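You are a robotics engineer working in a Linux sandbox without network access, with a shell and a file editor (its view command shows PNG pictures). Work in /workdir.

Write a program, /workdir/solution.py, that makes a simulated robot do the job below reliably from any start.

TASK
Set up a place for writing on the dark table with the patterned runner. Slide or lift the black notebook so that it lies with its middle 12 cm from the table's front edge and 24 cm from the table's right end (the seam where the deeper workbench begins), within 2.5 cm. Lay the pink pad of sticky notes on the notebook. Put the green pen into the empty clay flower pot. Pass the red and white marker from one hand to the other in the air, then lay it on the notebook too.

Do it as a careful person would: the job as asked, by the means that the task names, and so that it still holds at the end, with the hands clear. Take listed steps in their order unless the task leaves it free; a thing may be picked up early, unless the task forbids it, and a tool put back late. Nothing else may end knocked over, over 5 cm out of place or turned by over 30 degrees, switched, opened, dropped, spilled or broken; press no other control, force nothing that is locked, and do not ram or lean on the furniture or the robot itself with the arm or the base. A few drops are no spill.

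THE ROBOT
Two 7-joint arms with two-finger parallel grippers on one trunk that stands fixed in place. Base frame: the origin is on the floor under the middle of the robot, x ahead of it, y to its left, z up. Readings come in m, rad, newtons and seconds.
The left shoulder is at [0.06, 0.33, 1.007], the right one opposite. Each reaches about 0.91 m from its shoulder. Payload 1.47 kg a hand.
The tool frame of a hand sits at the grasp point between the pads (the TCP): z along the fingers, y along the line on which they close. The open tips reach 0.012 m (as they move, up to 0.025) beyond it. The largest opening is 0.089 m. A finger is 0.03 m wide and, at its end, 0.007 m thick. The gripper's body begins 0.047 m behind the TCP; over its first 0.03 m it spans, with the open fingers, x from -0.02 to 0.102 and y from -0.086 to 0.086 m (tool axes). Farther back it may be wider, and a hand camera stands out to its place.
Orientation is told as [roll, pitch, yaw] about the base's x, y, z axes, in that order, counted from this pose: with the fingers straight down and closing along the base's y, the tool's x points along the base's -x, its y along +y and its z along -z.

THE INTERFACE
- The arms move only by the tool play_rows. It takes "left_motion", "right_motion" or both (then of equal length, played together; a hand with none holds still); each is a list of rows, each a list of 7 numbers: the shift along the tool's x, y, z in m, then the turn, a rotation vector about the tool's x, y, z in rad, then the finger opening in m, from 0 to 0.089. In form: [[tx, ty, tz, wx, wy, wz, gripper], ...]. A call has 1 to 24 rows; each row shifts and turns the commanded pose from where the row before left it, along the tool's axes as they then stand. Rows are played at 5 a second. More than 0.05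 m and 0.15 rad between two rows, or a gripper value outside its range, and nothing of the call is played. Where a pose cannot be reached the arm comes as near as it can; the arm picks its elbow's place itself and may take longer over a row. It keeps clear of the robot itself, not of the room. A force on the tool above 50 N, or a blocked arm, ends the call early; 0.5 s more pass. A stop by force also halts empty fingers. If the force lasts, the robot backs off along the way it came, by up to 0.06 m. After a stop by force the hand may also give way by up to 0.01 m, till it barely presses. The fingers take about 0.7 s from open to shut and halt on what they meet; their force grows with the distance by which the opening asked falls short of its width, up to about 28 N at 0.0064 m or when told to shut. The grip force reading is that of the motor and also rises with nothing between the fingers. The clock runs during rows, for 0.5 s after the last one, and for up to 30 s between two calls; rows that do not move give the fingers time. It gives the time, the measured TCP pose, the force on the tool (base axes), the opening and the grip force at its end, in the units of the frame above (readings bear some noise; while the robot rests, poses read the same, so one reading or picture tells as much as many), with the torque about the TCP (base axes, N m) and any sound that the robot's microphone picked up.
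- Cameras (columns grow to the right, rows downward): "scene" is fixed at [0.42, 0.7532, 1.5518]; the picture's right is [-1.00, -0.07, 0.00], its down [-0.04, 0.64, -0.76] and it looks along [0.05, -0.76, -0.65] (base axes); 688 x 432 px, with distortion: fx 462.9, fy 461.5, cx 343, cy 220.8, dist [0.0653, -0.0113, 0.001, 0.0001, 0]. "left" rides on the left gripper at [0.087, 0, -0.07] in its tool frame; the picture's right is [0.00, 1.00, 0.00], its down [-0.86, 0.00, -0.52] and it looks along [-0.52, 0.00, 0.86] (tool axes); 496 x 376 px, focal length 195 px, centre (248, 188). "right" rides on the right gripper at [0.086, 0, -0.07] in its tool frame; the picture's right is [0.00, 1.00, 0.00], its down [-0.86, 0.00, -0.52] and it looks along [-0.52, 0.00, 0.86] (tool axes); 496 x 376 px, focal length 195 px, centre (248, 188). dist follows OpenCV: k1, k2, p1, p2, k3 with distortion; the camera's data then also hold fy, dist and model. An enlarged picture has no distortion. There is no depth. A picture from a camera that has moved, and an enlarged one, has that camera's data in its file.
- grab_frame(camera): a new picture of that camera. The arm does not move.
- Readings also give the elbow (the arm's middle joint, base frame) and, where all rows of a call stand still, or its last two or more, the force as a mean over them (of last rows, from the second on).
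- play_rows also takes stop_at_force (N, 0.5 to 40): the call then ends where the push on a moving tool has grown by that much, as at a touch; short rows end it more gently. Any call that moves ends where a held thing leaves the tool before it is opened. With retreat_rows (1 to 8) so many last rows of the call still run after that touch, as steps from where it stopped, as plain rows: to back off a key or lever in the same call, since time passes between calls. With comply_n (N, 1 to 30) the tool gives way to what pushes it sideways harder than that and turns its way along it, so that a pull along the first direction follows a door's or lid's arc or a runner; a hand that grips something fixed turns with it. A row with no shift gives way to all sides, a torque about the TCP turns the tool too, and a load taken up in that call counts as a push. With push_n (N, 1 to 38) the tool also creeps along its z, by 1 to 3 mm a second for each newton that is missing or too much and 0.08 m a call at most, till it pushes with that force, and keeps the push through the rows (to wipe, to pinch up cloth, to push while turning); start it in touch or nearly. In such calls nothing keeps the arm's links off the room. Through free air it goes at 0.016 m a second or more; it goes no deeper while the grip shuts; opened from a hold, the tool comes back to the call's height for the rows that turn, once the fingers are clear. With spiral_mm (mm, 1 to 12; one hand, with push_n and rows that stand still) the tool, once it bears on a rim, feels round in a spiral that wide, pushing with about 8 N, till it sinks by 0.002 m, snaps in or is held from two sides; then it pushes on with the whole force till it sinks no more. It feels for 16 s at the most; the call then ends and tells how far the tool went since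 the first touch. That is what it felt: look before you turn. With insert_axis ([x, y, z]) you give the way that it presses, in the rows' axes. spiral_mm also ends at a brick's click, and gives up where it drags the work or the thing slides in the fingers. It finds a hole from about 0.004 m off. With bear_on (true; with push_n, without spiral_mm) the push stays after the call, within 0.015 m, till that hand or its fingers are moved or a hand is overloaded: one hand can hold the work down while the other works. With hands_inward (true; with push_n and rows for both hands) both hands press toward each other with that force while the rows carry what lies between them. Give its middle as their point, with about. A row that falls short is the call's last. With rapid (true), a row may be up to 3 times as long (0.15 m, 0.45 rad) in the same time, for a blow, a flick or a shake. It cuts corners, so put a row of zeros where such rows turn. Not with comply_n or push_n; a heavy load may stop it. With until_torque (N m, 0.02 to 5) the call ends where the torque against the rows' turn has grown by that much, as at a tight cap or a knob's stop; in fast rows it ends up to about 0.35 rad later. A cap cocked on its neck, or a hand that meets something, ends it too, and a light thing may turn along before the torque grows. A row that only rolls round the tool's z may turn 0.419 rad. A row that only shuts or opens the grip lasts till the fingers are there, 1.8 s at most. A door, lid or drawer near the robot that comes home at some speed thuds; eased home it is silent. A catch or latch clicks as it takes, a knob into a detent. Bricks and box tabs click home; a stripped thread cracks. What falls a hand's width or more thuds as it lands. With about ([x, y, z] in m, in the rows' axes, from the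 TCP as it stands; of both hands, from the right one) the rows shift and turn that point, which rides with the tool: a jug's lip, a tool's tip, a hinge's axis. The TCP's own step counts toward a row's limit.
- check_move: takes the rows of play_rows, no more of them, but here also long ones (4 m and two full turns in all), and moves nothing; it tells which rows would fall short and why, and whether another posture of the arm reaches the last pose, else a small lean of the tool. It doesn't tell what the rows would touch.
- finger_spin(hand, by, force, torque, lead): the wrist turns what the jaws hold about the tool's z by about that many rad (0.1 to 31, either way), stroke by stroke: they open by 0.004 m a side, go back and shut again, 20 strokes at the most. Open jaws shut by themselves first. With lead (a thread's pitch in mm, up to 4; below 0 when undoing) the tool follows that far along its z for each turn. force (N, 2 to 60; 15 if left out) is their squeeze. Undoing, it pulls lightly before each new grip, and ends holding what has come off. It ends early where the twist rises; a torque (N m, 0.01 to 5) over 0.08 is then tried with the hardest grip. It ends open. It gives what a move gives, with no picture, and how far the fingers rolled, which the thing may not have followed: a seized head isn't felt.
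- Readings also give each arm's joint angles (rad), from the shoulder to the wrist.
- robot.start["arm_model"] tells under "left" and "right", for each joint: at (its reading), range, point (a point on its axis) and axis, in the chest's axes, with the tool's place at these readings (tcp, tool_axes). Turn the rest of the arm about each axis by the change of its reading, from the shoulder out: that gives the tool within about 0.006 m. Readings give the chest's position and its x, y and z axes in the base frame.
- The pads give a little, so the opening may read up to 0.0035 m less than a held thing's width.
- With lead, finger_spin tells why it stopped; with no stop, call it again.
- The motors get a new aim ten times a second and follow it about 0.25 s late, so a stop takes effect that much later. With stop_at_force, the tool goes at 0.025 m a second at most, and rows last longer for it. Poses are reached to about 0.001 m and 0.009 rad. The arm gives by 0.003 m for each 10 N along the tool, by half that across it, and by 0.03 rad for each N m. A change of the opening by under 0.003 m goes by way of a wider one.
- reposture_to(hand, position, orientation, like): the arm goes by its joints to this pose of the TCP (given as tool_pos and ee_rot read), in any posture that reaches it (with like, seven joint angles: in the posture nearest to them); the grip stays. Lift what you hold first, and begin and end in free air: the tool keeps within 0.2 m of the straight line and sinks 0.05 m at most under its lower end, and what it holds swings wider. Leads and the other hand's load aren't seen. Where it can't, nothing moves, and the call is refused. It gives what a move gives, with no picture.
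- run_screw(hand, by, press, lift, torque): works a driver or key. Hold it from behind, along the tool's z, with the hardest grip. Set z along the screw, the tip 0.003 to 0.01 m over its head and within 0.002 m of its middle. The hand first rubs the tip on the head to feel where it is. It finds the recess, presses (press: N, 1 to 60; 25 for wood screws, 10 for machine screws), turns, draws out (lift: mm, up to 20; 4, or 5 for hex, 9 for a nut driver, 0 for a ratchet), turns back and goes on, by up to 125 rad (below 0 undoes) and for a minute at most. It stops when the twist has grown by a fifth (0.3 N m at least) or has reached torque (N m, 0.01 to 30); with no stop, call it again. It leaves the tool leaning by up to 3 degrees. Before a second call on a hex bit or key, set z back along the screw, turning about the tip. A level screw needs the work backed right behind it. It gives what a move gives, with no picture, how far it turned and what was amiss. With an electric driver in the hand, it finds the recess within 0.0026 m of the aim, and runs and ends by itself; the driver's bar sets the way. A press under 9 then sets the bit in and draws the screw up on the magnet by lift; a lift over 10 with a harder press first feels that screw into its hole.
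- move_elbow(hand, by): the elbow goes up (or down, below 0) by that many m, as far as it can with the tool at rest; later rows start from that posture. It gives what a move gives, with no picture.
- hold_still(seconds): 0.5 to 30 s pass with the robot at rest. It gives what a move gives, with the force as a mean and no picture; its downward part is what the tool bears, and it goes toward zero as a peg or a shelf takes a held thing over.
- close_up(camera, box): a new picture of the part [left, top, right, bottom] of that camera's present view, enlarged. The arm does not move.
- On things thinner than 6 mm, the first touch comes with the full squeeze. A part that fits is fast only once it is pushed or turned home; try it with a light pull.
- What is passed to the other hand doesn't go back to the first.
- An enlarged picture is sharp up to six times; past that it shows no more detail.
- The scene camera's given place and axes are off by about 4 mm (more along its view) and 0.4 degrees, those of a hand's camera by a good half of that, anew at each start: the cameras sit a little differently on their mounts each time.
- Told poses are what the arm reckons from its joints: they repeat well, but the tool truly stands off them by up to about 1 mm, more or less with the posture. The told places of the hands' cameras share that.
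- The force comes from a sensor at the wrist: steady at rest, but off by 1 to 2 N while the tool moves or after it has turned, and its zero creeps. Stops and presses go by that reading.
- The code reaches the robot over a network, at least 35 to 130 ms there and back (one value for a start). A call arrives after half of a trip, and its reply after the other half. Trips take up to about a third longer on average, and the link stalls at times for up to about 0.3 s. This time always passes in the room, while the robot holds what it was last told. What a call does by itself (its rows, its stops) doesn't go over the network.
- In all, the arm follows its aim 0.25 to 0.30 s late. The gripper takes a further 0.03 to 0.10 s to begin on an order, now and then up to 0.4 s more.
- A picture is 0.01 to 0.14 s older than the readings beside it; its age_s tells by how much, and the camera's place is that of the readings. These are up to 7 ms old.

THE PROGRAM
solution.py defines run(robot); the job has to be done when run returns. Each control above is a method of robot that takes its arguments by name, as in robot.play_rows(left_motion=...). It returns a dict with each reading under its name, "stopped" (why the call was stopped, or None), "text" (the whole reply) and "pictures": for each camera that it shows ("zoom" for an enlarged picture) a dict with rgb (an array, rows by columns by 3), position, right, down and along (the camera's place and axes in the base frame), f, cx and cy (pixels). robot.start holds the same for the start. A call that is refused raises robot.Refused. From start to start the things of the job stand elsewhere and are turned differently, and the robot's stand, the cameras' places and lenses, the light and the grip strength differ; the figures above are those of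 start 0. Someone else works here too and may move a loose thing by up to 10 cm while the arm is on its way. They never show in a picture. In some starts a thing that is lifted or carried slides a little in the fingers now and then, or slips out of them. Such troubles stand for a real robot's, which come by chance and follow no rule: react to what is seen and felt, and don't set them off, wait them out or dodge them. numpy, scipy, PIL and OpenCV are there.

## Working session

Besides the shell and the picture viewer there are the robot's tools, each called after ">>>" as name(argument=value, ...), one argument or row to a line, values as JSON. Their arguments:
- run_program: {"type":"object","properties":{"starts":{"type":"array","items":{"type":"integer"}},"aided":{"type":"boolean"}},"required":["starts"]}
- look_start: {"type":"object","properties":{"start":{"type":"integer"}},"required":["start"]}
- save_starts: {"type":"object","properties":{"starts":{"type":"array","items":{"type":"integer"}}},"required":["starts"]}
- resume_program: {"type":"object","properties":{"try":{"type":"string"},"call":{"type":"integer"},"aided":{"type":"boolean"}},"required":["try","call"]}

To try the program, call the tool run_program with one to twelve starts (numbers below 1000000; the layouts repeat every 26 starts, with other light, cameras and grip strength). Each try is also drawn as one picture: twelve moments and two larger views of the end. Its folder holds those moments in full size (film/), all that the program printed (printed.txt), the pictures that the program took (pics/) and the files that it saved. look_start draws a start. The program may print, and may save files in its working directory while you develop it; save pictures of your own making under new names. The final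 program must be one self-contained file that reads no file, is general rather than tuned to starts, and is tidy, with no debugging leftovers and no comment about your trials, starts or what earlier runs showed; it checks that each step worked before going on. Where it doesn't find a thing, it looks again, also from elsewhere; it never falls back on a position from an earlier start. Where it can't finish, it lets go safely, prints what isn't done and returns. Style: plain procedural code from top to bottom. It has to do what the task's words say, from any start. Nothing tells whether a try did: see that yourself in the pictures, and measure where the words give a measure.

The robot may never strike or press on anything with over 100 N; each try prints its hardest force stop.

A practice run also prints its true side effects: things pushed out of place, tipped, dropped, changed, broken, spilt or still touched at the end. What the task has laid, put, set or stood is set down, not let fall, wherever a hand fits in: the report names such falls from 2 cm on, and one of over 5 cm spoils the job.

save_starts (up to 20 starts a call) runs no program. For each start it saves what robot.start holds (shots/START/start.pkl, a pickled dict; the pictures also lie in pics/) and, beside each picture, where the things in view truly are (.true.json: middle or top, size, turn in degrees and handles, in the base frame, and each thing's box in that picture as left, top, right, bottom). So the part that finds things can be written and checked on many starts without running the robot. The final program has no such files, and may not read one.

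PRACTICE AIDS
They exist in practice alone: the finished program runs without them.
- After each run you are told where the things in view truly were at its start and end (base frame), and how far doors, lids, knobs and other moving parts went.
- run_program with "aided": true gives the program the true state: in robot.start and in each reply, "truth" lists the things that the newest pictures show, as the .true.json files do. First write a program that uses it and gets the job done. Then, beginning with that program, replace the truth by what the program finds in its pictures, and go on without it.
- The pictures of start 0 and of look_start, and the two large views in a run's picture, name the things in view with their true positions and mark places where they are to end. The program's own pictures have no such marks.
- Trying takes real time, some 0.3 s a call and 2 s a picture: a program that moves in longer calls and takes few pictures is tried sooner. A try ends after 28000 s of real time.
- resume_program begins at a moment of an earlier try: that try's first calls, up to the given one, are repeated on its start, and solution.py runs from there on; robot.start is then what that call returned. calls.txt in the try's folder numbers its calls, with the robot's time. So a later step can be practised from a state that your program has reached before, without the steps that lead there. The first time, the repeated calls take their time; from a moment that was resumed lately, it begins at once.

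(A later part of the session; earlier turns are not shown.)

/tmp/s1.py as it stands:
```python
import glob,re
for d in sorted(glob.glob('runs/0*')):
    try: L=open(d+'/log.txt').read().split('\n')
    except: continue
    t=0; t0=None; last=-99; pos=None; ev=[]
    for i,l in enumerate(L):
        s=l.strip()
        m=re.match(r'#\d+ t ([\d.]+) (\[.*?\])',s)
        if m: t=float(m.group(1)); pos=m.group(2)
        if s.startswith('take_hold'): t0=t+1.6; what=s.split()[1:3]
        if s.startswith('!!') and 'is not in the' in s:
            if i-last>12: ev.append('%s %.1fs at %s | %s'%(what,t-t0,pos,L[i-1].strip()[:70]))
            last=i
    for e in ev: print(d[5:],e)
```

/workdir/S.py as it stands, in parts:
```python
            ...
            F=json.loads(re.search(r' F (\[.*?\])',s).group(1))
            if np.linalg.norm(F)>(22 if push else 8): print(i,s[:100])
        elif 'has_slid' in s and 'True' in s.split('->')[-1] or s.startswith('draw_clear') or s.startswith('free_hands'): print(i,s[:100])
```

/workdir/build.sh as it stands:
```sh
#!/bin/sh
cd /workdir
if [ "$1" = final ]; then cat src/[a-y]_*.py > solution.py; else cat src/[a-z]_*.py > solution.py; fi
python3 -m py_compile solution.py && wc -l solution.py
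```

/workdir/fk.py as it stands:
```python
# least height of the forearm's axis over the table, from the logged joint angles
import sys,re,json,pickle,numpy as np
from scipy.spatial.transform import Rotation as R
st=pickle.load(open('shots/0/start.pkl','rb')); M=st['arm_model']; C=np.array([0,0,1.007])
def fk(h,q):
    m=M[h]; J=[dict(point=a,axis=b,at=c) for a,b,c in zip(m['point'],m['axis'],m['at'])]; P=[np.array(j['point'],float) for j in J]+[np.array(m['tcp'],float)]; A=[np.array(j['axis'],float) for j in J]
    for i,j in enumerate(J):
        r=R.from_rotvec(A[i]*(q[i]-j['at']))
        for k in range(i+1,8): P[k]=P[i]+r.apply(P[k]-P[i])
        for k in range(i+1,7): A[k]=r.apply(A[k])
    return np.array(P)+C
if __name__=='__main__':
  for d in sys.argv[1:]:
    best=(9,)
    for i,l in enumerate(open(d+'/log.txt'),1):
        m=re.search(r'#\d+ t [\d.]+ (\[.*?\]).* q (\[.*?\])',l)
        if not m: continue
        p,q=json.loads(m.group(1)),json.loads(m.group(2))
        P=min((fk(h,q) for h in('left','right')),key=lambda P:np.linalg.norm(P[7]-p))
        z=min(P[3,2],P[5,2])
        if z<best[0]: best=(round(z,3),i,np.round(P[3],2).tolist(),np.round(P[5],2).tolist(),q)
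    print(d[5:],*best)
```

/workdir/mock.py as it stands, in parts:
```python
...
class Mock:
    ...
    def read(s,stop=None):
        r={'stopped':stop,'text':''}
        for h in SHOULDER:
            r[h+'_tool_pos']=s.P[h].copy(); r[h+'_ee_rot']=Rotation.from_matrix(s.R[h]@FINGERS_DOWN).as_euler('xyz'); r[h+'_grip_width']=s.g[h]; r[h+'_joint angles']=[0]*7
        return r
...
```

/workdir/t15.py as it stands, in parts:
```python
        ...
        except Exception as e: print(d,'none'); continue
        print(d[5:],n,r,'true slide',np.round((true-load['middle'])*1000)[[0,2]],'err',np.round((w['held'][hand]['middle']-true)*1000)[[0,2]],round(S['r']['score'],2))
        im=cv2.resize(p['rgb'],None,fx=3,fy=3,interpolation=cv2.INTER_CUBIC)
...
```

>>> run_program(
  starts=[102,112,113,114,115,116,117,118,119,120,121,122],
  aided=true,
)

```text
start 102: the program ran to its end; ended at 300 s after 176 calls; force stops 0; side effects: none; picture: runs/014_start102/film.png
truly, at the start (base frame, m): black notebook middle [0.55, 0.121, 0.909], turned 0.0 degrees; dark table top top [0.59, -0.17, 0.9], turned -90.0 degrees; sticky notes middle [0.7, 0.18, 0.905], turned -90.0 degrees; pen middle [0.638, 0.326, 0.905], turned -108.0 degrees; clay plant pot middle [0.728, 0.054, 0.95], turned -93.0 degrees; marker pen middle [0.822, -0.259, 0.909], turned 79.0 degrees; notebook cover middle [0.551, 0.121, 0.917], turned to -0.0 degrees (shut 0.0, open 178.0); elastic band middle [0.603, 0.121, 0.918], slid to -0.0 (shut 0.0, open 0.029)
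truly, at the end (base frame, m): black notebook middle [0.621, -0.15, 0.909], turned 1.0 degrees; dark table top top [0.59, -0.17, 0.9], turned -90.0 degrees; sticky notes middle [0.616, -0.097, 0.923], turned -89.0 degrees; pen middle [0.738, 0.044, 0.966], turned 121.0 degrees; clay plant pot middle [0.728, 0.054, 0.95], turned -93.0 degrees; marker pen middle [0.623, -0.186, 0.929], turned -165.0 degrees; hex driver middle [0.616, 0.442, 0.908], turned -86.0 degrees; hex driver middle [0.615, 0.461, 0.908], turned -88.0 degrees; bottle opener middle [0.555, -0.346, 0.906], turned -146.0 degrees; hex driver middle [0.614, 0.48, 0.908], turned -88.0 degrees; hex driver middle [0.613, 0.499, 0.908], turned -88.0 degrees; key ring middle [0.586, -0.325, 0.903], turned to -0.5 degrees (shut -5.0, open 150.0)
truly, parts that move: notebook cover turns from 0 (shut) to 178 (open) degrees: -0 at the start, -0 to -0 on the way, -0 at the end; elastic band slides from 0 (shut) to 29 (open) mm: -0 at the start, -0 to 0.5 on the way, 0.5 at the end; carton outer flap turns from 0 (shut) to 110 (open) degrees: 112 at the start, 112 to 112 on the way, 112 at the end; carton inner flap turns from 0 (shut) to 110 (open) degrees: 122 at the start, 107 to 122 on the way, 107 at the end; toadstool garden turns from 0 (shut) to 360 (open) degrees: -0 at the start, -0 to -0 on the way, -0 at the end; key ring turns from -5 (shut) to 150 (open) degrees: -0.5 at the start, -0.5 to -0.5 on the way, -0.5 at the end; winding key turns from 0 (shut) to 190 (open) degrees: -0 at the start, -0 to -0 on the way, -0 at the end; carton inner flap turns from 0 (shut) to 110 (open) degrees: 107 at the start, 107 to 107 on the way, 107 at the end

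start 112: the program ran to its end; ended at 300 s after 178 calls; force stops 0; side effects: none; picture: runs/014_start112/film.png
truly, at the start (base frame, m): black notebook middle [0.45, 0.121, 0.909], turned 0.0 degrees; dark table top top [0.49, -0.17, 0.9], turned -90.0 degrees; sticky notes middle [0.627, 0.174, 0.905], turned 171.0 degrees; pen middle [0.437, 0.354, 0.905], turned 124.0 degrees; clay plant pot middle [0.65, 0.03, 0.95], turned -90.0 degrees; marker pen middle [0.682, -0.137, 0.909], turned -6.0 degrees; notebook cover middle [0.451, 0.121, 0.917], turned to -0.0 degrees (shut 0.0, open 178.0); elastic band middle [0.503, 0.121, 0.918], slid to -0.0 (shut 0.0, open 0.029)
truly, at the end (base frame, m): black notebook middle [0.52, -0.15, 0.909], turned 0.0 degrees; dark table top top [0.49, -0.17, 0.9], turned -90.0 degrees; sticky notes middle [0.515, -0.098, 0.923], turned -180.0 degrees; pen middle [0.655, 0.018, 0.966], turned 113.0 degrees; clay plant pot middle [0.65, 0.03, 0.95], turned -90.0 degrees; marker pen middle [0.521, -0.189, 0.929], turned 180.0 degrees; hex driver middle [0.516, 0.442, 0.908], turned -86.0 degrees; hex driver middle [0.515, 0.461, 0.908], turned -88.0 degrees; hex driver middle [0.514, 0.48, 0.908], turned -88.0 degrees; hex driver middle [0.513, 0.499, 0.908], turned -88.0 degrees; bottle opener middle [0.455, -0.346, 0.906], turned -146.0 degrees; key ring middle [0.486, -0.325, 0.903], turned to -0.5 degrees (shut -5.0, open 150.0); red battery lead middle [0.67, 0.42, 0.992]; black battery lead middle [0.675, 0.419, 0.995]; red battery lead middle [0.708, 0.428, 0.996]; black battery lead middle [0.713, 0.427, 0.999]
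truly, parts that move: notebook cover turns from 0 (shut) to 178 (open) degrees: -0 at the start, -0 to -0 on the way, -0 at the end; elastic band slides from 0 (shut) to 29 (open) mm: -0 at the start, -0 to -0 on the way, 0 at the end; key ring turns from -5 (shut) to 150 (open) degrees: -0.5 at the start, -0.5 to -0.5 on the way, -0.5 at the end; carton outer flap turns from 0 (shut) to 110 (open) degrees: 112 at the start, 112 to 112 on the way, 112 at the end; carton inner flap turns from 0 (shut) to 110 (open) degrees: 122 at the start, 107 to 122 on the way, 122 at the end; toadstool garden turns from 0 (shut) to 360 (open) degrees: -0 at the start, -0 to -0 on the way, -0 at the end; carton inner flap turns from 0 (shut) to 110 (open) degrees: 122 at the start, 122 to 122 on the way, 122 at the end; carton inner flap turns from 0 (shut) to 110 (open) degrees: 107 at the start, 107 to 107 on the way, 107 at the end

start 113: the program ran to its end; ended at 294 s after 171 calls; force stops 0; side effects: none; picture: runs/014_start113/film.png
truly, at the start (base frame, m): black notebook middle [0.5, 0.171, 0.909], turned 0.0 degrees; dark table top top [0.54, -0.12, 0.9], turned -90.0 degrees; sticky notes middle [0.677, 0.21, 0.905], turned 81.0 degrees; pen middle [0.614, 0.372, 0.905], turned 72.0 degrees; clay plant pot middle [0.7, 0.08, 0.95], turned -90.0 degrees; marker pen middle [0.704, -0.262, 0.909], turned -109.0 degrees; notebook cover middle [0.501, 0.171, 0.917], turned to -0.0 degrees (shut 0.0, open 178.0); elastic band middle [0.553, 0.171, 0.918], slid to -0.0 (shut 0.0, open 0.029); hex driver middle [0.566, 0.492, 0.908], turned -86.0 degrees
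truly, at the end (base frame, m): black notebook middle [0.571, -0.096, 0.909], turned 0.0 degrees; dark table top top [0.54, -0.12, 0.9], turned -90.0 degrees; sticky notes middle [0.569, -0.046, 0.923], turned 89.0 degrees; pen middle [0.71, 0.069, 0.965], turned 118.0 degrees; clay plant pot middle [0.7, 0.08, 0.95], turned -90.0 degrees; marker pen middle [0.574, -0.152, 0.929], turned 180.0 degrees; hex driver middle [0.566, 0.492, 0.908], turned -86.0 degrees; hex driver middle [0.565, 0.511, 0.908], turned -88.0 degrees; hex driver middle [0.564, 0.53, 0.908], turned -88.0 degrees; bottle opener middle [0.505, -0.296, 0.906], turned -146.0 degrees; hex driver middle [0.563, 0.549, 0.908], turned -88.0 degrees; key ring middle [0.536, -0.275, 0.903], turned to -0.5 degrees (shut -5.0, open 150.0); red battery lead middle [0.72, 0.47, 0.992]; black battery lead middle [0.725, 0.469, 0.995]; pack A white balance plug middle [0.72, 0.484, 0.978], turned 15.0 degrees; balance lead middle [0.726, 0.46, 0.979]
truly, parts that move: notebook cover turns from 0 (shut) to 178 (open) degrees: -0 at the start, -0 to -0 on the way, -0 at the end; elastic band slides from 0 (shut) to 29 (open) mm: -0 at the start, -0 to 1.1 on the way, 1.1 at the end; carton outer flap turns from 0 (shut) to 110 (open) degrees: 112 at the start, 112 to 112 on the way, 112 at the end; carton inner flap turns from 0 (shut) to 110 (open) degrees: 122 at the start, 107 to 122 on the way, 122 at the end; toadstool garden turns from 0 (shut) to 360 (open) degrees: -0 at the start, -0 to -0 on the way, -0 at the end; key ring turns from -5 (shut) to 150 (open) degrees: -0.5 at the start, -0.5 to -0.5 on the way, -0.5 at the end; winding key turns from 0 (shut) to 190 (open) degrees: -0 at the start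, -0 to -0 on the way, -0 at the end; carton inner flap turns from 0 (shut) to 110 (open) degrees: 122 at the start, 122 to 122 on the way, 122 at the end

start 114: the program ran to its end; ended at 288 s after 175 calls; force stops 0; side effects: none; picture: runs/014_start114/film.png
truly, at the start (base frame, m): black notebook middle [0.5, 0.121, 0.909], turned 0.0 degrees; dark table top top [0.54, -0.17, 0.9], turned -90.0 degrees; sticky notes middle [0.637, 0.176, 0.905], turned 169.0 degrees; pen middle [0.598, 0.315, 0.905], turned 123.0 degrees; clay plant pot middle [0.657, 0.042, 0.95], turned 88.0 degrees; marker pen middle [0.691, -0.358, 0.909], turned 171.0 degrees; notebook cover middle [0.501, 0.121, 0.917], turned to -0.0 degrees (shut 0.0, open 178.0); elastic band middle [0.553, 0.121, 0.918], slid to -0.0 (shut 0.0, open 0.029); hex driver middle [0.566, 0.442, 0.908], turned -86.0 degrees; hex driver middle [0.565, 0.461, 0.908], turned -88.0 degrees
truly, at the end (base frame, m): black notebook middle [0.572, -0.143, 0.909], turned 0.0 degrees; dark table top top [0.54, -0.17, 0.9], turned -90.0 degrees; sticky notes middle [0.567, -0.092, 0.923], turned -179.0 degrees; pen middle [0.661, 0.028, 0.966], turned 114.0 degrees; clay plant pot middle [0.657, 0.042, 0.95], turned 88.0 degrees; marker pen middle [0.574, -0.199, 0.929], turned -165.0 degrees; hex driver middle [0.566, 0.442, 0.908], turned -86.0 degrees; hex driver middle [0.565, 0.461, 0.908], turned -88.0 degrees; hex driver middle [0.564, 0.48, 0.908], turned -88.0 degrees; bottle opener middle [0.505, -0.346, 0.906], turned -146.0 degrees; hex driver middle [0.563, 0.499, 0.908], turned -88.0 degrees; key ring middle [0.536, -0.325, 0.903], turned to -0.5 degrees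 (shut -5.0, open 150.0); red battery lead middle [0.72, 0.42, 0.992]; nut bag middle [0.499, 0.706, 0.929], turned -43.0 degrees; black battery lead middle [0.725, 0.419, 0.995]; pack A yellow plug middle [0.722, 0.476, 0.992], turned 7.0 degrees
truly, parts that move: notebook cover turns from 0 (shut) to 178 (open) degrees: -0 at the start, -0 to -0 on the way, -0 at the end; elastic band slides from 0 (shut) to 29 (open) mm: -0 at the start, -0 to -0 on the way, 0 at the end; key ring turns from -5 (shut) to 150 (open) degrees: -0.5 at the start, -0.5 to -0.5 on the way, -0.5 at the end; carton outer flap turns from 0 (shut) to 110 (open) degrees: 112 at the start, 112 to 112 on the way, 112 at the end; carton inner flap turns from 0 (shut) to 110 (open) degrees: 122 at the start, 107 to 122 on the way, 122 at the end; toadstool garden turns from 0 (shut) to 360 (open) degrees: -0 at the start, -0 to -0 on the way, -0 at the end; winding key turns from 0 (shut) to 190 (open) degrees: -0 at the start, -0 to -0 on the way, -0 at the end; carton inner flap turns from 0 (shut) to 110 (open) degrees: 107 at the start, 107 to 107 on the way, 107 at the end

start 115: the program ran to its end; ended at 290 s after 167 calls; force stops 0; side effects: none; picture: runs/014_start115/film.png
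truly, at the start (base frame, m): black notebook middle [0.5, 0.121, 0.909], turned 0.0 degrees; dark table top top [0.54, -0.17, 0.9], turned -90.0 degrees; sticky notes middle [0.661, 0.184, 0.905], turned -21.0 degrees; pen middle [0.606, 0.323, 0.905], turned -41.0 degrees; clay plant pot middle [0.741, -0.087, 0.95], turned -171.0 degrees; marker pen middle [0.728, -0.226, 0.909], turned 32.0 degrees; notebook cover middle [0.501, 0.121, 0.917], turned to -0.0 degrees (shut 0.0, open 178.0); elastic band middle [0.552, 0.121, 0.918], slid to -0.0 (shut 0.0, open 0.029); hex driver middle [0.566, 0.443, 0.908], turned -86.0 degrees
truly, at the end (base frame, m): black notebook middle [0.571, -0.149, 0.909], turned 0.0 degrees; dark table top top [0.54, -0.17, 0.9], turned -90.0 degrees; sticky notes middle [0.568, -0.095, 0.923], turned 0.0 degrees; pen middle [0.749, -0.099, 0.966], turned 113.0 degrees; clay plant pot middle [0.741, -0.087, 0.95], turned -171.0 degrees; marker pen middle [0.574, -0.198, 0.929], turned 180.0 degrees; hex driver middle [0.566, 0.443, 0.908], turned -86.0 degrees; hex driver middle [0.565, 0.461, 0.908], turned -88.0 degrees; bottle opener middle [0.505, -0.346, 0.906], turned -146.0 degrees; key ring middle [0.537, -0.325, 0.903], turned to -0.5 degrees (shut -5.0, open 150.0); red battery lead middle [0.72, 0.42, 0.992]; black battery lead middle [0.725, 0.419, 0.995]; pack A yellow plug middle [0.722, 0.476, 0.992], turned 7.0 degrees; pack A white balance plug middle [0.72, 0.434, 0.978], turned 15.0 degrees; red battery lead middle [0.758, 0.428, 0.996]; notebook cover middle [0.573, -0.149, 0.917], turned to -0.0 degrees (shut 0.0, open 178.0)
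truly, parts that move: notebook cover turns from 0 (shut) to 178 (open) degrees: -0 at the start, -0 to -0 on the way, -0 at the end; elastic band slides from 0 (shut) to 29 (open) mm: -0 at the start, -0 to -0 on the way, 0 at the end; carton outer flap turns from 0 (shut) to 110 (open) degrees: 112 at the start, 112 to 112 on the way, 112 at the end; carton inner flap turns from 0 (shut) to 110 (open) degrees: 122 at the start, 107 to 122 on the way, 122 at the end; toadstool garden turns from 0 (shut) to 360 (open) degrees: -0 at the start, -0 to -0 on the way, -0 at the end; key ring turns from -5 (shut) to 150 (open) degrees: -0.5 at the start, -0.5 to -0.5 on the way, -0.5 at the end; carton inner flap turns from 0 (shut) to 110 (open) degrees: 122 at the start, 122 to 122 on the way, 122 at the end; carton inner flap turns from 0 (shut) to 110 (open) degrees: 107 at the start, 107 to 107 on the way, 107 at the end

start 116: the program ran to its end; ended at 300 s after 170 calls; force stops 0; side effects: none; picture: runs/014_start116/film.png
truly, at the start (base frame, m): black notebook middle [0.55, 0.121, 0.909], turned 0.0 degrees; dark table top top [0.59, -0.17, 0.9], turned -90.0 degrees; sticky notes middle [0.714, 0.168, 0.905], turned 166.0 degrees; pen middle [0.619, 0.325, 0.905], turned -60.0 degrees; clay plant pot middle [0.75, 0.03, 0.95], turned -90.0 degrees; marker pen middle [0.746, -0.364, 0.909], turned 167.0 degrees; notebook cover middle [0.551, 0.121, 0.917], turned to -0.0 degrees (shut 0.0, open 178.0); elastic band middle [0.603, 0.121, 0.918], slid to -0.0 (shut 0.0, open 0.029); bottle opener middle [0.555, -0.346, 0.906], turned -146.0 degrees
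truly, at the end (base frame, m): black notebook middle [0.621, -0.147, 0.909], turned 0.0 degrees; dark table top top [0.59, -0.17, 0.9], turned -90.0 degrees; sticky notes middle [0.599, -0.093, 0.923], turned -179.0 degrees; pen middle [0.763, 0.021, 0.965], turned 123.0 degrees; clay plant pot middle [0.75, 0.03, 0.95], turned -90.0 degrees; marker pen middle [0.619, -0.186, 0.929], turned 16.0 degrees; hex driver middle [0.616, 0.442, 0.908], turned -86.0 degrees; hex driver middle [0.615, 0.461, 0.908], turned -88.0 degrees; bottle opener middle [0.555, -0.346, 0.906], turned -146.0 degrees; hex driver middle [0.614, 0.48, 0.908], turned -88.0 degrees
truly, parts that move: notebook cover turns from 0 (shut) to 178 (open) degrees: -0 at the start, -0 to -0 on the way, -0 at the end; elastic band slides from 0 (shut) to 29 (open) mm: -0 at the start, -0 to 1.2 on the way, 1.2 at the end; carton outer flap turns from 0 (shut) to 110 (open) degrees: 112 at the start, 112 to 112 on the way, 112 at the end; carton inner flap turns from 0 (shut) to 110 (open) degrees: 122 at the start, 107 to 122 on the way, 107 at the end; toadstool garden turns from 0 (shut) to 360 (open) degrees: -0 at the start, -0 to -0 on the way, -0 at the end; key ring turns from -5 (shut) to 150 (open) degrees: -0.5 at the start, -0.5 to -0.5 on the way, -0.5 at the end; winding key turns from 0 (shut) to 190 (open) degrees: -0 at the start, -0 to -0 on the way, -0 at the end; carton inner flap turns from 0 (shut) to 110 (open) degrees: 107 at the start, 107 to 107 on the way, 107 at the end

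start 117: the program ran to its end; ended at 298 s after 171 calls; force stops 0; side effects: none; picture: runs/014_start117/film.png
truly, at the start (base frame, m): black notebook middle [0.55, 0.121, 0.909], turned 0.0 degrees; dark table top top [0.59, -0.17, 0.9], turned -90.0 degrees; sticky notes middle [0.7, 0.18, 0.905], turned -90.0 degrees; pen middle [0.581, 0.302, 0.905], turned -137.0 degrees; clay plant pot middle [0.706, 0.067, 0.95], turned 89.0 degrees; marker pen middle [0.776, -0.151, 0.909], turned -155.0 degrees; notebook cover middle [0.551, 0.121, 0.917], turned to -0.0 degrees (shut 0.0, open 178.0); elastic band middle [0.603, 0.121, 0.918], slid to -0.0 (shut 0.0, open 0.029)
truly, at the end (base frame, m): black notebook middle [0.619, -0.145, 0.909], turned 0.0 degrees; dark table top top [0.59, -0.17, 0.9], turned -90.0 degrees; sticky notes middle [0.613, -0.093, 0.923], turned -90.0 degrees; pen middle [0.714, 0.055, 0.965], turned 117.0 degrees; clay plant pot middle [0.706, 0.067, 0.95], turned 89.0 degrees; marker pen middle [0.617, -0.18, 0.928], turned 15.0 degrees; hex driver middle [0.616, 0.442, 0.908], turned -86.0 degrees; hex driver middle [0.615, 0.461, 0.908], turned -88.0 degrees; bottle opener middle [0.555, -0.346, 0.906], turned -146.0 degrees; key ring middle [0.586, -0.325, 0.903], turned to -0.5 degrees (shut -5.0, open 150.0)
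truly, parts that move: notebook cover turns from 0 (shut) to 178 (open) degrees: -0 at the start, -0 to -0 on the way, -0 at the end; elastic band slides from 0 (shut) to 29 (open) mm: -0 at the start, -0 to 0.8 on the way, 0.8 at the end; key ring turns from -5 (shut) to 150 (open) degrees: -0.5 at the start, -0.5 to -0.5 on the way, -0.5 at the end; carton outer flap turns from 0 (shut) to 110 (open) degrees: 112 at the start, 112 to 112 on the way, 112 at the end; carton inner flap turns from 0 (shut) to 110 (open) degrees: 122 at the start, 107 to 122 on the way, 107 at the end; toadstool garden turns from 0 (shut) to 360 (open) degrees: -0 at the start, -0 to -0 on the way, -0 at the end; carton inner flap turns from 0 (shut) to 110 (open) degrees: 107 at the start, 107 to 107 on the way, 107 at the end; carton inner flap turns from 0 (shut) to 110 (open) degrees: 122 at the start, 122 to 122 on the way, 122 at the end
Trying again to slide the notebook to its place: the notebook seems to have been moved

start 118: the program ran to its end; ended at 398 s after 236 calls; force stops 0; side effects: none; picture: runs/014_start118/film.png
truly, at the start (base frame, m): black notebook middle [0.5, 0.121, 0.909], turned 0.0 degrees; dark table top top [0.54, -0.17, 0.9], turned -90.0 degrees; sticky notes middle [0.65, 0.18, 0.905], turned -90.0 degrees; pen middle [0.507, 0.335, 0.905], turned -78.0 degrees; clay plant pot middle [0.7, 0.03, 0.95], turned -90.0 degrees; marker pen middle [0.733, -0.076, 0.909], turned -180.0 degrees; notebook cover middle [0.501, 0.121, 0.917], turned to -0.0 degrees (shut 0.0, open 178.0)
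truly, at the end (base frame, m): black notebook middle [0.57, -0.151, 0.909], turned -1.0 degrees; dark table top top [0.54, -0.17, 0.9], turned -90.0 degrees; sticky notes middle [0.569, -0.103, 0.923], turned -91.0 degrees; pen middle [0.704, 0.017, 0.965], turned 111.0 degrees; clay plant pot middle [0.7, 0.03, 0.95], turned -90.0 degrees; marker pen middle [0.563, -0.206, 0.928], turned 179.0 degrees; hex driver middle [0.566, 0.442, 0.908], turned -86.0 degrees; hex driver middle [0.565, 0.461, 0.908], turned -88.0 degrees; hex driver middle [0.564, 0.48, 0.908], turned -88.0 degrees; bottle opener middle [0.505, -0.346, 0.906], turned -146.0 degrees; hex driver middle [0.563, 0.499, 0.908], turned -88.0 degrees; key ring middle [0.536, -0.325, 0.903], turned to -0.5 degrees (shut -5.0, open 150.0); red battery lead middle [0.72, 0.42, 0.992]; black battery lead middle [0.725, 0.419, 0.995]; pack A yellow plug middle [0.722, 0.476, 0.992], turned 7.0 degrees; notebook cover middle [0.572, -0.151, 0.917], turned to -0.0 degrees (shut 0.0, open 178.0)
truly, parts that move: notebook cover turns from 0 (shut) to 178 (open) degrees: -0 at the start, -0 to -0 on the way, -0 at the end; key ring turns from -5 (shut) to 150 (open) degrees: -0.5 at the start, -0.5 to -0.5 on the way, -0.5 at the end; carton outer flap turns from 0 (shut) to 110 (open) degrees: 112 at the start, 112 to 112 on the way, 112 at the end; carton inner flap turns from 0 (shut) to 110 (open) degrees: 122 at the start, 107 to 122 on the way, 107 at the end; toadstool garden turns from 0 (shut) to 360 (open) degrees: -0 at the start, -0 to -0 on the way, -0 at the end; elastic band slides from 0 (shut) to 29 (open) mm: -0 at the start, -0 to -0 on the way, 0 at the end; winding key turns from 0 (shut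) to 190 (open) degrees: -0 at the start, -0 to -0 on the way, -0 at the end; carton inner flap turns from 0 (shut) to 110 (open) degrees: 107 at the start, 107 to 107 on the way, 107 at the end
Trying again to put the pen into the pot: the pen is not in the left hand

start 119: the program ran to its end; ended at 280 s after 171 calls; force stops 0; side effects: none; picture: runs/014_start119/film.png
truly, at the start (base frame, m): black notebook middle [0.5, 0.071, 0.909], turned 0.0 degrees; dark table top top [0.54, -0.22, 0.9], turned -90.0 degrees; sticky notes middle [0.627, 0.239, 0.905], turned 85.0 degrees; pen middle [0.529, 0.326, 0.905], turned -18.0 degrees; clay plant pot middle [0.733, 0.011, 0.95], turned -100.0 degrees; marker pen middle [0.719, -0.143, 0.909], turned 127.0 degrees; notebook cover middle [0.501, 0.071, 0.917], turned to -0.0 degrees (shut 0.0, open 178.0); elastic band middle [0.552, 0.071, 0.918], slid to -0.0 (shut 0.0, open 0.029)
truly, at the end (base frame, m): black notebook middle [0.569, -0.202, 0.909], turned 0.0 degrees; dark table top top [0.54, -0.22, 0.9], turned -90.0 degrees; sticky notes middle [0.548, -0.15, 0.923], turned 90.0 degrees; pen middle [0.744, 0.001, 0.965], turned 121.0 degrees; clay plant pot middle [0.733, 0.011, 0.95], turned -100.0 degrees; marker pen middle [0.572, -0.238, 0.929], turned -166.0 degrees; bottle opener middle [0.505, -0.396, 0.906], turned -146.0 degrees; hex driver middle [0.564, 0.431, 0.908], turned -88.0 degrees; hex driver middle [0.565, 0.411, 0.908], turned -88.0 degrees; hex driver middle [0.562, 0.45, 0.908], turned -88.0 degrees; hex driver middle [0.566, 0.393, 0.908], turned -86.0 degrees; key ring middle [0.537, -0.375, 0.903], turned to -0.5 degrees (shut -5.0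, open 150.0); notebook cover middle [0.57, -0.202, 0.917], turned to -0.0 degrees (shut 0.0, open 178.0); red battery lead middle [0.72, 0.37, 0.992]; cable bag middle [0.553, 0.674, 0.928], turned -28.0 degrees; black battery lead middle [0.725, 0.369, 0.995]
truly, parts that move: notebook cover turns from 0 (shut) to 178 (open) degrees: -0 at the start, -0 to -0 on the way, -0 at the end; elastic band slides from 0 (shut) to 29 (open) mm: -0 at the start, -0 to -0 on the way, 0 at the end; key ring turns from -5 (shut) to 150 (open) degrees: -0.5 at the start, -0.5 to -0.5 on the way, -0.5 at the end; carton outer flap turns from 0 (shut) to 110 (open) degrees: 112 at the start, 112 to 112 on the way, 112 at the end; carton inner flap turns from 0 (shut) to 110 (open) degrees: 122 at the start, 107 to 122 on the way, 107 at the end; toadstool garden turns from 0 (shut) to 360 (open) degrees: -0 at the start, -0 to -0 on the way, -0 at the end; carton inner flap turns from 0 (shut) to 110 (open) degrees: 122 at the start, 122 to 122 on the way, 122 at the end; carton inner flap turns from 0 (shut) to 110 (open) degrees: 107 at the start, 107 to 107 on the way, 107 at the end

start 120: the program ran to its end; ended at 269 s after 163 calls; force stops 0; side effects: none; picture: runs/014_start120/film.png
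truly, at the start (base frame, m): black notebook middle [0.5, 0.121, 0.909], turned 0.0 degrees; dark table top top [0.54, -0.17, 0.9], turned -90.0 degrees; sticky notes middle [0.67, 0.166, 0.905], turned 70.0 degrees; pen middle [0.599, 0.344, 0.905], turned 7.0 degrees; clay plant pot middle [0.719, -0.015, 0.95], turned 3.0 degrees; marker pen middle [0.717, -0.307, 0.909], turned -115.0 degrees; notebook cover middle [0.501, 0.121, 0.917], turned to -0.0 degrees (shut 0.0, open 178.0); elastic band middle [0.553, 0.121, 0.918], slid to -0.0 (shut 0.0, open 0.029); bottle opener middle [0.505, -0.346, 0.906], turned -146.0 degrees; hex driver middle [0.566, 0.442, 0.908], turned -86.0 degrees
truly, at the end (base frame, m): black notebook middle [0.571, -0.146, 0.909], turned 0.0 degrees; dark table top top [0.54, -0.17, 0.9], turned -90.0 degrees; sticky notes middle [0.566, -0.093, 0.923], turned 90.0 degrees; pen middle [0.722, -0.028, 0.966], turned 113.0 degrees; clay plant pot middle [0.719, -0.015, 0.95], turned 3.0 degrees; marker pen middle [0.572, -0.199, 0.929], turned 179.0 degrees; hex driver middle [0.566, 0.442, 0.908], turned -86.0 degrees; hex driver middle [0.565, 0.461, 0.908], turned -88.0 degrees; bottle opener middle [0.505, -0.346, 0.906], turned -146.0 degrees; red battery lead middle [0.72, 0.42, 0.992]; black battery lead middle [0.725, 0.419, 0.995]; red battery lead middle [0.758, 0.428, 0.996]; notebook cover middle [0.573, -0.146, 0.917], turned to -0.0 degrees (shut 0.0, open 178.0); battery pack middle [0.724, 0.399, 0.937], turned -75.0 degrees; black battery lead middle [0.763, 0.427, 0.999]
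truly, parts that move: notebook cover turns from 0 (shut) to 178 (open) degrees: -0 at the start, -0 to -0 on the way, -0 at the end; elastic band slides from 0 (shut) to 29 (open) mm: -0 at the start, -0 to 0.2 on the way, 0.2 at the end; carton outer flap turns from 0 (shut) to 110 (open) degrees: 112 at the start, 112 to 112 on the way, 112 at the end; carton inner flap turns from 0 (shut) to 110 (open) degrees: 122 at the start, 107 to 122 on the way, 122 at the end; toadstool garden turns from 0 (shut) to 360 (open) degrees: -0 at the start, -0 to -0 on the way, -0 at the end; key ring turns from -5 (shut) to 150 (open) degrees: -0.5 at the start, -0.5 to -0.5 on the way, -0.5 at the end; carton inner flap turns from 0 (shut) to 110 (open) degrees: 122 at the start, 122 to 122 on the way, 122 at the end; carton inner flap turns from 0 (shut) to 110 (open) degrees: 107 at the start, 107 to 107 on the way, 107 at the end

start 121: the program ran to its end; ended at 280 s after 168 calls; force stops 0; side effects: none; picture: runs/014_start121/film.png
truly, at the start (base frame, m): black notebook middle [0.45, 0.071, 0.909], turned 0.0 degrees; dark table top top [0.49, -0.22, 0.9], turned -90.0 degrees; sticky notes middle [0.6, 0.13, 0.905], turned -90.0 degrees; pen middle [0.597, 0.294, 0.905], turned 85.0 degrees; clay plant pot middle [0.65, -0.02, 0.95], turned -90.0 degrees; marker pen middle [0.674, -0.334, 0.909], turned 27.0 degrees; notebook cover middle [0.451, 0.071, 0.917], turned to -0.0 degrees (shut 0.0, open 178.0); elastic band middle [0.503, 0.071, 0.918], slid to -0.0 (shut 0.0, open 0.029)
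truly, at the end (base frame, m): black notebook middle [0.522, -0.201, 0.909], turned -1.0 degrees; dark table top top [0.49, -0.22, 0.9], turned -90.0 degrees; sticky notes middle [0.517, -0.153, 0.923], turned -91.0 degrees; pen middle [0.66, -0.031, 0.965], turned 122.0 degrees; clay plant pot middle [0.65, -0.02, 0.95], turned -90.0 degrees; marker pen middle [0.522, -0.259, 0.929], turned 179.0 degrees; bottle opener middle [0.455, -0.396, 0.906], turned -146.0 degrees; hex driver middle [0.514, 0.43, 0.908], turned -88.0 degrees; hex driver middle [0.515, 0.411, 0.908], turned -88.0 degrees; hex driver middle [0.513, 0.449, 0.908], turned -88.0 degrees; hex driver middle [0.516, 0.392, 0.908], turned -86.0 degrees; key ring middle [0.486, -0.375, 0.903], turned to -0.5 degrees (shut -5.0, open 150.0); pack A yellow plug middle [0.672, 0.426, 0.992], turned 7.0 degrees; red battery lead middle [0.67, 0.37, 0.992]; black battery lead middle [0.675, 0.369, 0.995]; notebook cover middle [0.524, -0.201, 0.917], turned to -0.0 degrees (shut 0.0, open 178.0)
truly, parts that move: notebook cover turns from 0 (shut) to 178 (open) degrees: -0 at the start, -0 to -0 on the way, -0 at the end; elastic band slides from 0 (shut) to 29 (open) mm: -0 at the start, -0 to -0 on the way, 0 at the end; carton outer flap turns from 0 (shut) to 110 (open) degrees: 112 at the start, 112 to 112 on the way, 112 at the end; carton inner flap turns from 0 (shut) to 110 (open) degrees: 122 at the start, 122 to 122 on the way, 122 at the end; carton inner flap turns from 0 (shut) to 110 (open) degrees: 107 at the start, 107 to 107 on the way, 107 at the end; toadstool garden turns from 0 (shut) to 360 (open) degrees: -0 at the start, -0 to -0 on the way, -0 at the end; key ring turns from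 -5 (shut) to 150 (open) degrees: -0.5 at the start, -0.5 to -0.5 on the way, -0.5 at the end; carton inner flap turns from 0 (shut) to 110 (open) degrees: 122 at the start, 107 to 122 on the way, 107 at the end

start 122: the program ran to its end; ended at 312 s after 175 calls; force stops 0; side effects: none; picture: runs/014_start122/film.png
truly, at the start (base frame, m): black notebook middle [0.5, 0.121, 0.909], turned 0.0 degrees; dark table top top [0.54, -0.17, 0.9], turned -90.0 degrees; sticky notes middle [0.65, 0.18, 0.905], turned -90.0 degrees; pen middle [0.561, 0.31, 0.905], turned -28.0 degrees; clay plant pot middle [0.666, 0.056, 0.95], turned -103.0 degrees; marker pen middle [0.763, -0.301, 0.911], turned -8.0 degrees; notebook cover middle [0.501, 0.121, 0.917], turned to -0.0 degrees (shut 0.0, open 178.0); elastic band middle [0.553, 0.121, 0.918], slid to -0.0 (shut 0.0, open 0.029)
truly, at the end (base frame, m): black notebook middle [0.572, -0.149, 0.909], turned 0.0 degrees; dark table top top [0.54, -0.17, 0.9], turned -90.0 degrees; sticky notes middle [0.567, -0.098, 0.923], turned -90.0 degrees; pen middle [0.675, 0.045, 0.965], turned 121.0 degrees; clay plant pot middle [0.666, 0.056, 0.95], turned -103.0 degrees; marker pen middle [0.574, -0.203, 0.929], turned 180.0 degrees; hex driver middle [0.566, 0.442, 0.908], turned -86.0 degrees; hex driver middle [0.565, 0.461, 0.908], turned -88.0 degrees; hex driver middle [0.564, 0.48, 0.908], turned -88.0 degrees; hex driver middle [0.563, 0.499, 0.908], turned -88.0 degrees; bottle opener middle [0.505, -0.346, 0.906], turned -146.0 degrees; key ring middle [0.536, -0.325, 0.903], turned to -0.5 degrees (shut -5.0, open 150.0); notebook cover middle [0.573, -0.149, 0.917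], turned to -0.0 degrees (shut 0.0, open 178.0); charger manual middle [0.713, 0.496, 0.934], its own corners [[0.65, 0.531, 0.934], [0.676, 0.434, 0.934], [0.776, 0.461, 0.934], [0.751, 0.558, 0.934]], 100% lying open; battery pack middle [0.724, 0.399, 0.937], turned -75.0 degrees
truly, parts that move: notebook cover turns from 0 (shut) to 178 (open) degrees: -0 at the start, -0 to -0 on the way, -0 at the end; elastic band slides from 0 (shut) to 29 (open) mm: -0 at the start, -0 to 0.1 on the way, 0.1 at the end; key ring turns from -5 (shut) to 150 (open) degrees: -0.5 at the start, -0.5 to -0.5 on the way, -0.5 at the end; carton outer flap turns from 0 (shut) to 110 (open) degrees: 112 at the start, 112 to 112 on the way, 112 at the end; carton inner flap turns from 0 (shut) to 110 (open) degrees: 122 at the start, 107 to 122 on the way, 107 at the end; toadstool garden turns from 0 (shut) to 360 (open) degrees: -0 at the start, -0 to -0 on the way, -0 at the end; winding key turns from 0 (shut) to 190 (open) degrees: -0 at the start, -0 to -0 on the way, -0 at the end; carton inner flap turns from 0 (shut) to 110 (open) degrees: 122 at the start, 122 to 122 on the way, 122 at the end
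```

```bash
cd /workdir && cp -r src src_v14 && sed -i "s/if np.linalg.norm(F)>(22 if push else 8)/if 'blocked' in s or np.linalg.norm(F)>(22 if push else 8)/" S.py && python3 S.py runs/014_* | grep -v "MOVED \[ *-\?[0-9] *-\?[0-9] *-\?[0-9]\]" | cut -c1-90 | sed 's/ real.*//'; python3 /tmp/s1.py | grep 014_;  python3 fk.py runs/014* | sed 's/, /,/g' | cut -c10- | sort -k2 | head -3
```

```text
== runs/014_start102
263 TRUE pad [0.616, -0.097, 0.95] -89.0 1 INHAND [2 0 7]
508 TRUE marker [0.813, -0.261, 0.944] 79.0 6 INHAND [ 9 -1 -1]
== runs/014_start112
523 TRUE marker [0.544, -0.198, 0.988] -159.0 41 INHAND [ 6 -1 19]
536 has_slid  right pic27 -> True
== runs/014_start113
== runs/014_start114
== runs/014_start115
52 #21 t 25.1 [0.5495, 0.2209, 1.2002] w 0.0888 F [-3.1, -7.0, 3.6] q [0.7, 0.1, -0.8, 1.3
58 #24 t 28.2 [0.4606, 0.2003, 1.17] w 0.0888 F [-3.0, -9.8, 4.4] q [0.4, -0.5, -0.0, 2.1,
64 #27 t 32.2 [0.5598, 0.1201, 1.1698] w 0.0888 F [-2.0, -7.9, 3.4] q [0.4, 0.4, 0.1, 1.0,
93 #30 t 41.3 [0.3619, 0.4202, 1.1989] w 0.0888 F [-2.2, -8.0, 3.6] q [0.1, -0.5, -0.3, 1.
236 #65 t 117.0 [0.6306, 0.1315, 1.1049] w 0.0888 F [-2.4, -8.0, 3.3] q [0.4, 0.5, 0.1, 1.
253 #68 t 120.0 [0.6591, 0.1835, 0.9632] w 0.0888 F [-2.2, -7.8, 3.2] q [0.2, 0.5, 0.1, 1.
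259 #70 t 121.3 [0.6585, 0.1798, 0.9424] w 0.0888 F [-2.4, -8.0, 3.4] q [0.2, 0.5, 0.1, 1.
== runs/014_start116
== runs/014_start117
129 TRUE notebook [0.569, 0.098, 0.909] 0.0 0 MOVED [ 19 -23   0] turn 0
140 !! draw_notebook Error('the notebook seems to have been moved')
== runs/014_start118
475 TRUE pen [0.58, 0.196, 0.906] 165.0 90 INHAND [-52   4  34]
476 !! glide Error('the pen is not in the left hand')
709 TRUE marker [0.723, -0.081, 0.944] 179.0 1 INHAND [ 7  2 -2]
716 TRUE marker [0.568, -0.154, 1.01] 56.0 36 INHAND [7 1 2]
730 has_slid  right pic40 -> True
== runs/014_start119
10 #2 t 3.1 [0.3601, 0.4201, 1.2001] w 0.0889 F [-3.1, -6.9, -3.6] q [0.5, -0.5, -0.5, 1.8
52 #21 t 23.3 [0.5498, 0.2205, 1.2007] w 0.0889 F [-4.0, -9.7, -3.2] q [0.5, 0.1, -0.6, 1.
58 #24 t 26.4 [0.4603, 0.201, 1.17] w 0.0889 F [-5.4, -12.2, -5.7] q [0.4, -0.5, 0.0, 2.1,
64 #27 t 29.6 [0.5592, 0.1193, 1.1707] w 0.0889 F [-5.1, -9.8, -4.6] q [0.4, 0.4, 0.2, 1.0
93 #30 t 37.3 [0.3612, 0.4199, 1.1998] w 0.0889 F [-4.5, -10.2, -5.5] q [0.0, -0.5, -0.2, 
209 #65 t 99.9 [0.6013, 0.1911, 1.1034] w 0.0889 F [-4.4, -10.4, -5.9] q [0.3, 0.2, 0.2, 1
223 #68 t 102.3 [0.6265, 0.2394, 0.9647] w 0.0889 F [-4.2, -9.1, -4.6] q [0.1, 0.4, 0.1, 1
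229 #70 t 103.6 [0.6267, 0.2381, 0.9421] w 0.0889 F [-4.0, -8.9, -4.9] q [0.1, 0.4, 0.1, 1
349 #101 t 157.8 [0.5647, 0.206, 0.9607] w 0.0119 F [-4.5, -9.7, -6.2] q [0.2, 0.3, -0.0, 
351 #102 t 159.7 [0.5835, 0.1707, 0.9614] w 0.0119 F [-3.7, -8.0, -5.2] q [0.3, 0.3, 0.0, 
357 #104 t 162.5 [0.6481, 0.0563, 1.05] w 0.0119 F [-3.5, -8.4, -1.6] q [0.0, 0.2, 0.3, 1.
374 #109 t 169.0 [0.6525, 0.0566, 1.0563] w 0.0119 F [-3.5, -8.3, -1.3] q [0.0, 0.2, 0.3, 
379 #110 t 172.2 [0.7396, 0.0074, 1.1046] w 0.0119 F [-3.8, -8.3, -1.3] q [0.1, 0.5, 0.3, 
== runs/014_start120
== runs/014_start121
269 TRUE pad [0.517, -0.153, 0.952] -91.0 1 INHAND [-2  0  7]
== runs/014_start122
534 TRUE marker [0.764, -0.303, 0.946] -9.0 3 INHAND [ 7 -2 -4]
014_start118 ['left', '{pen'] 6.8s at [0.6435, 0.1264, 0.9608] | TRUE pen [0.58, 0.196, 0.906] 165.0 90 INHAND [-52   4  34]
102 1.019 402 [0.31,0.47,1.08] [0.54,0.22,1.02] [-0.7,1.3,1.4,1.8,-0.3,0.1,-1.0]
114 1.024 407 [0.27,0.51,1.1] [0.51,0.27,1.02] [-0.9,1.2,1.4,2.0,-1.1,0.0,-0.2]
118 1.087 698 [0.34,-0.26,1.09] [0.65,-0.12,1.14] [0.1,1.2,1.0,0.6,-1.0,1.4,-2.6]
```

```bash
cd /workdir && for d in runs/014*; do grep -A1 "has_slid  left" $d/log.txt | grep -o "travel.*" | head -1 | awk '{printf "%s ",$NF}'; done; echo; python3 t15.py pen runs/014_start102 runs/014_start114 runs/014_start11[2356] runs/014_start11[89] | cut -c10- | sed 's/true slide//' | paste - - 
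```

```text
76] 72] 64] 72] 68] 72] 72] 68] 64] -68] 64] 68] 
102 21 False  [ 1. -1.] err [ 1. -1.] 0.7	114 21 False  [3. 0.] err [-6. -2.] 0.57
112 21 False  [-0. -1.] err [-2.  0.] 0.65	113 21 False  [ 5. -0.] err [-1.  3.] 0.64
115 21 False  [ 2. -4.] err [-2.  1.] 0.53	116 21 False  [ 1. -1.] err [-1. -3.] 0.64
118 34 False  [ 1. -1.] err [-1.  3.] 0.67	119 21 False  [-1.  0.] err [-6. -0.] 0.71
```

View /tmp/t15.png

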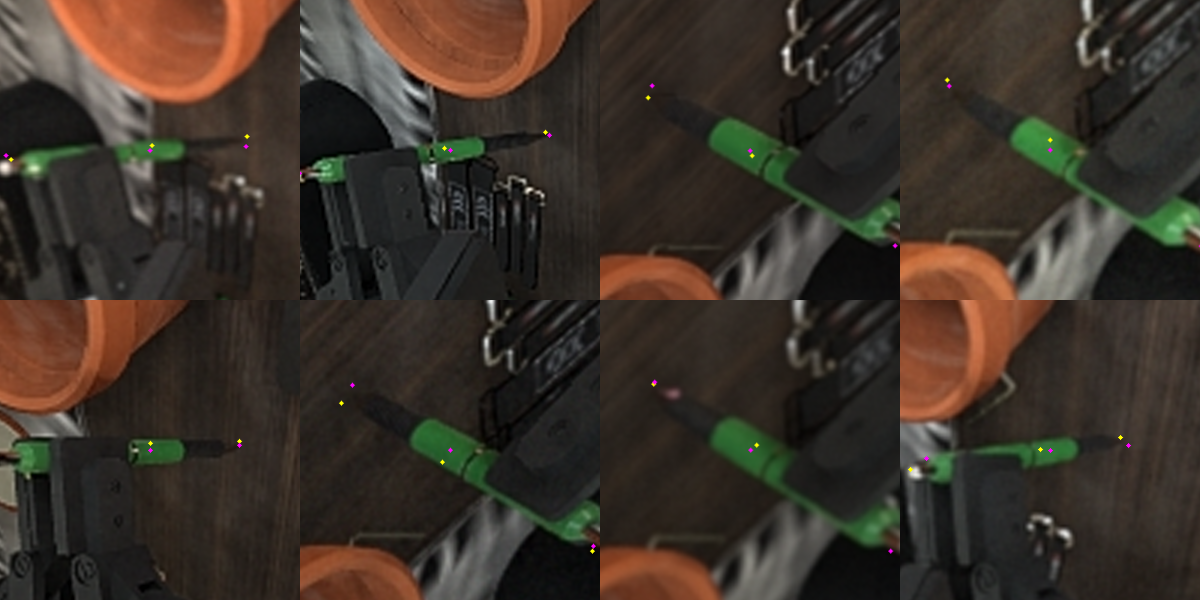

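```bash
cd /workdir && ./build.sh final && awk 'length>120{print FILENAME": "FNR": "length}' solution.py; (python3 -m pyflakes solution.py || true) 2>&1 | head; (python3 -m pycodestyle --max-line-length=120 solution.py || true) 2>&1 | head -5; python3 - <<'EOF'
import ast,re
s=open('/workdir/solution.py').read(); t=ast.parse(s)
names=[n.name for n in t.body if isinstance(n,ast.FunctionDef)]+[x.id for n in t.body if isinstance(n,ast.Assign) for y in n.targets for x in ast.walk(y) if isinstance(x,ast.Name)]
used=[x.id for x in ast.walk(t) if isinstance(x,ast.Name) and isinstance(x.ctx,ast.Load)]
print('unused',[n for n in names if n not in used])
for f in t.body:
    if isinstance(f,ast.FunctionDef):
        st={x.id for x in ast.walk(f) if isinstance(x,ast.Name) and isinstance(x.ctx,ast.Store)}|{a.arg for a in f.args.args}
        ld={x.id for x in ast.walk(f) if isinstance(x,ast.Name) and isinstance(x.ctx,ast.Load)}
        if st-ld-{'_'}: print(f.name,st-ld-{'_'})
print(re.findall(r'.*(?:truth|open\(|pickle|debug|trial|imwrite|[Ss]tart \d).*',s))
print([ (i,len(m.group(1))) for i,m in enumerate(re.finditer(r'(\n+)# -----',s))])
print(re.findall(r'.*print\(.*',s))
EOF
```

```text
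1390 solution.py
python3.13: No module named pyflakes
python3.13: No module named pycodestyle
unused ['run']
[]
[(0, 3), (1, 3), (2, 3), (3, 3), (4, 3), (5, 3), (6, 3), (7, 3), (8, 3), (9, 3)]
['            print(f"Trying again to {text}: {trouble}")', '            print(f"The {hand} hand is not parked: {trouble}")', '        print("Stopping:", trouble)', '            print("Not done:", text)']
```

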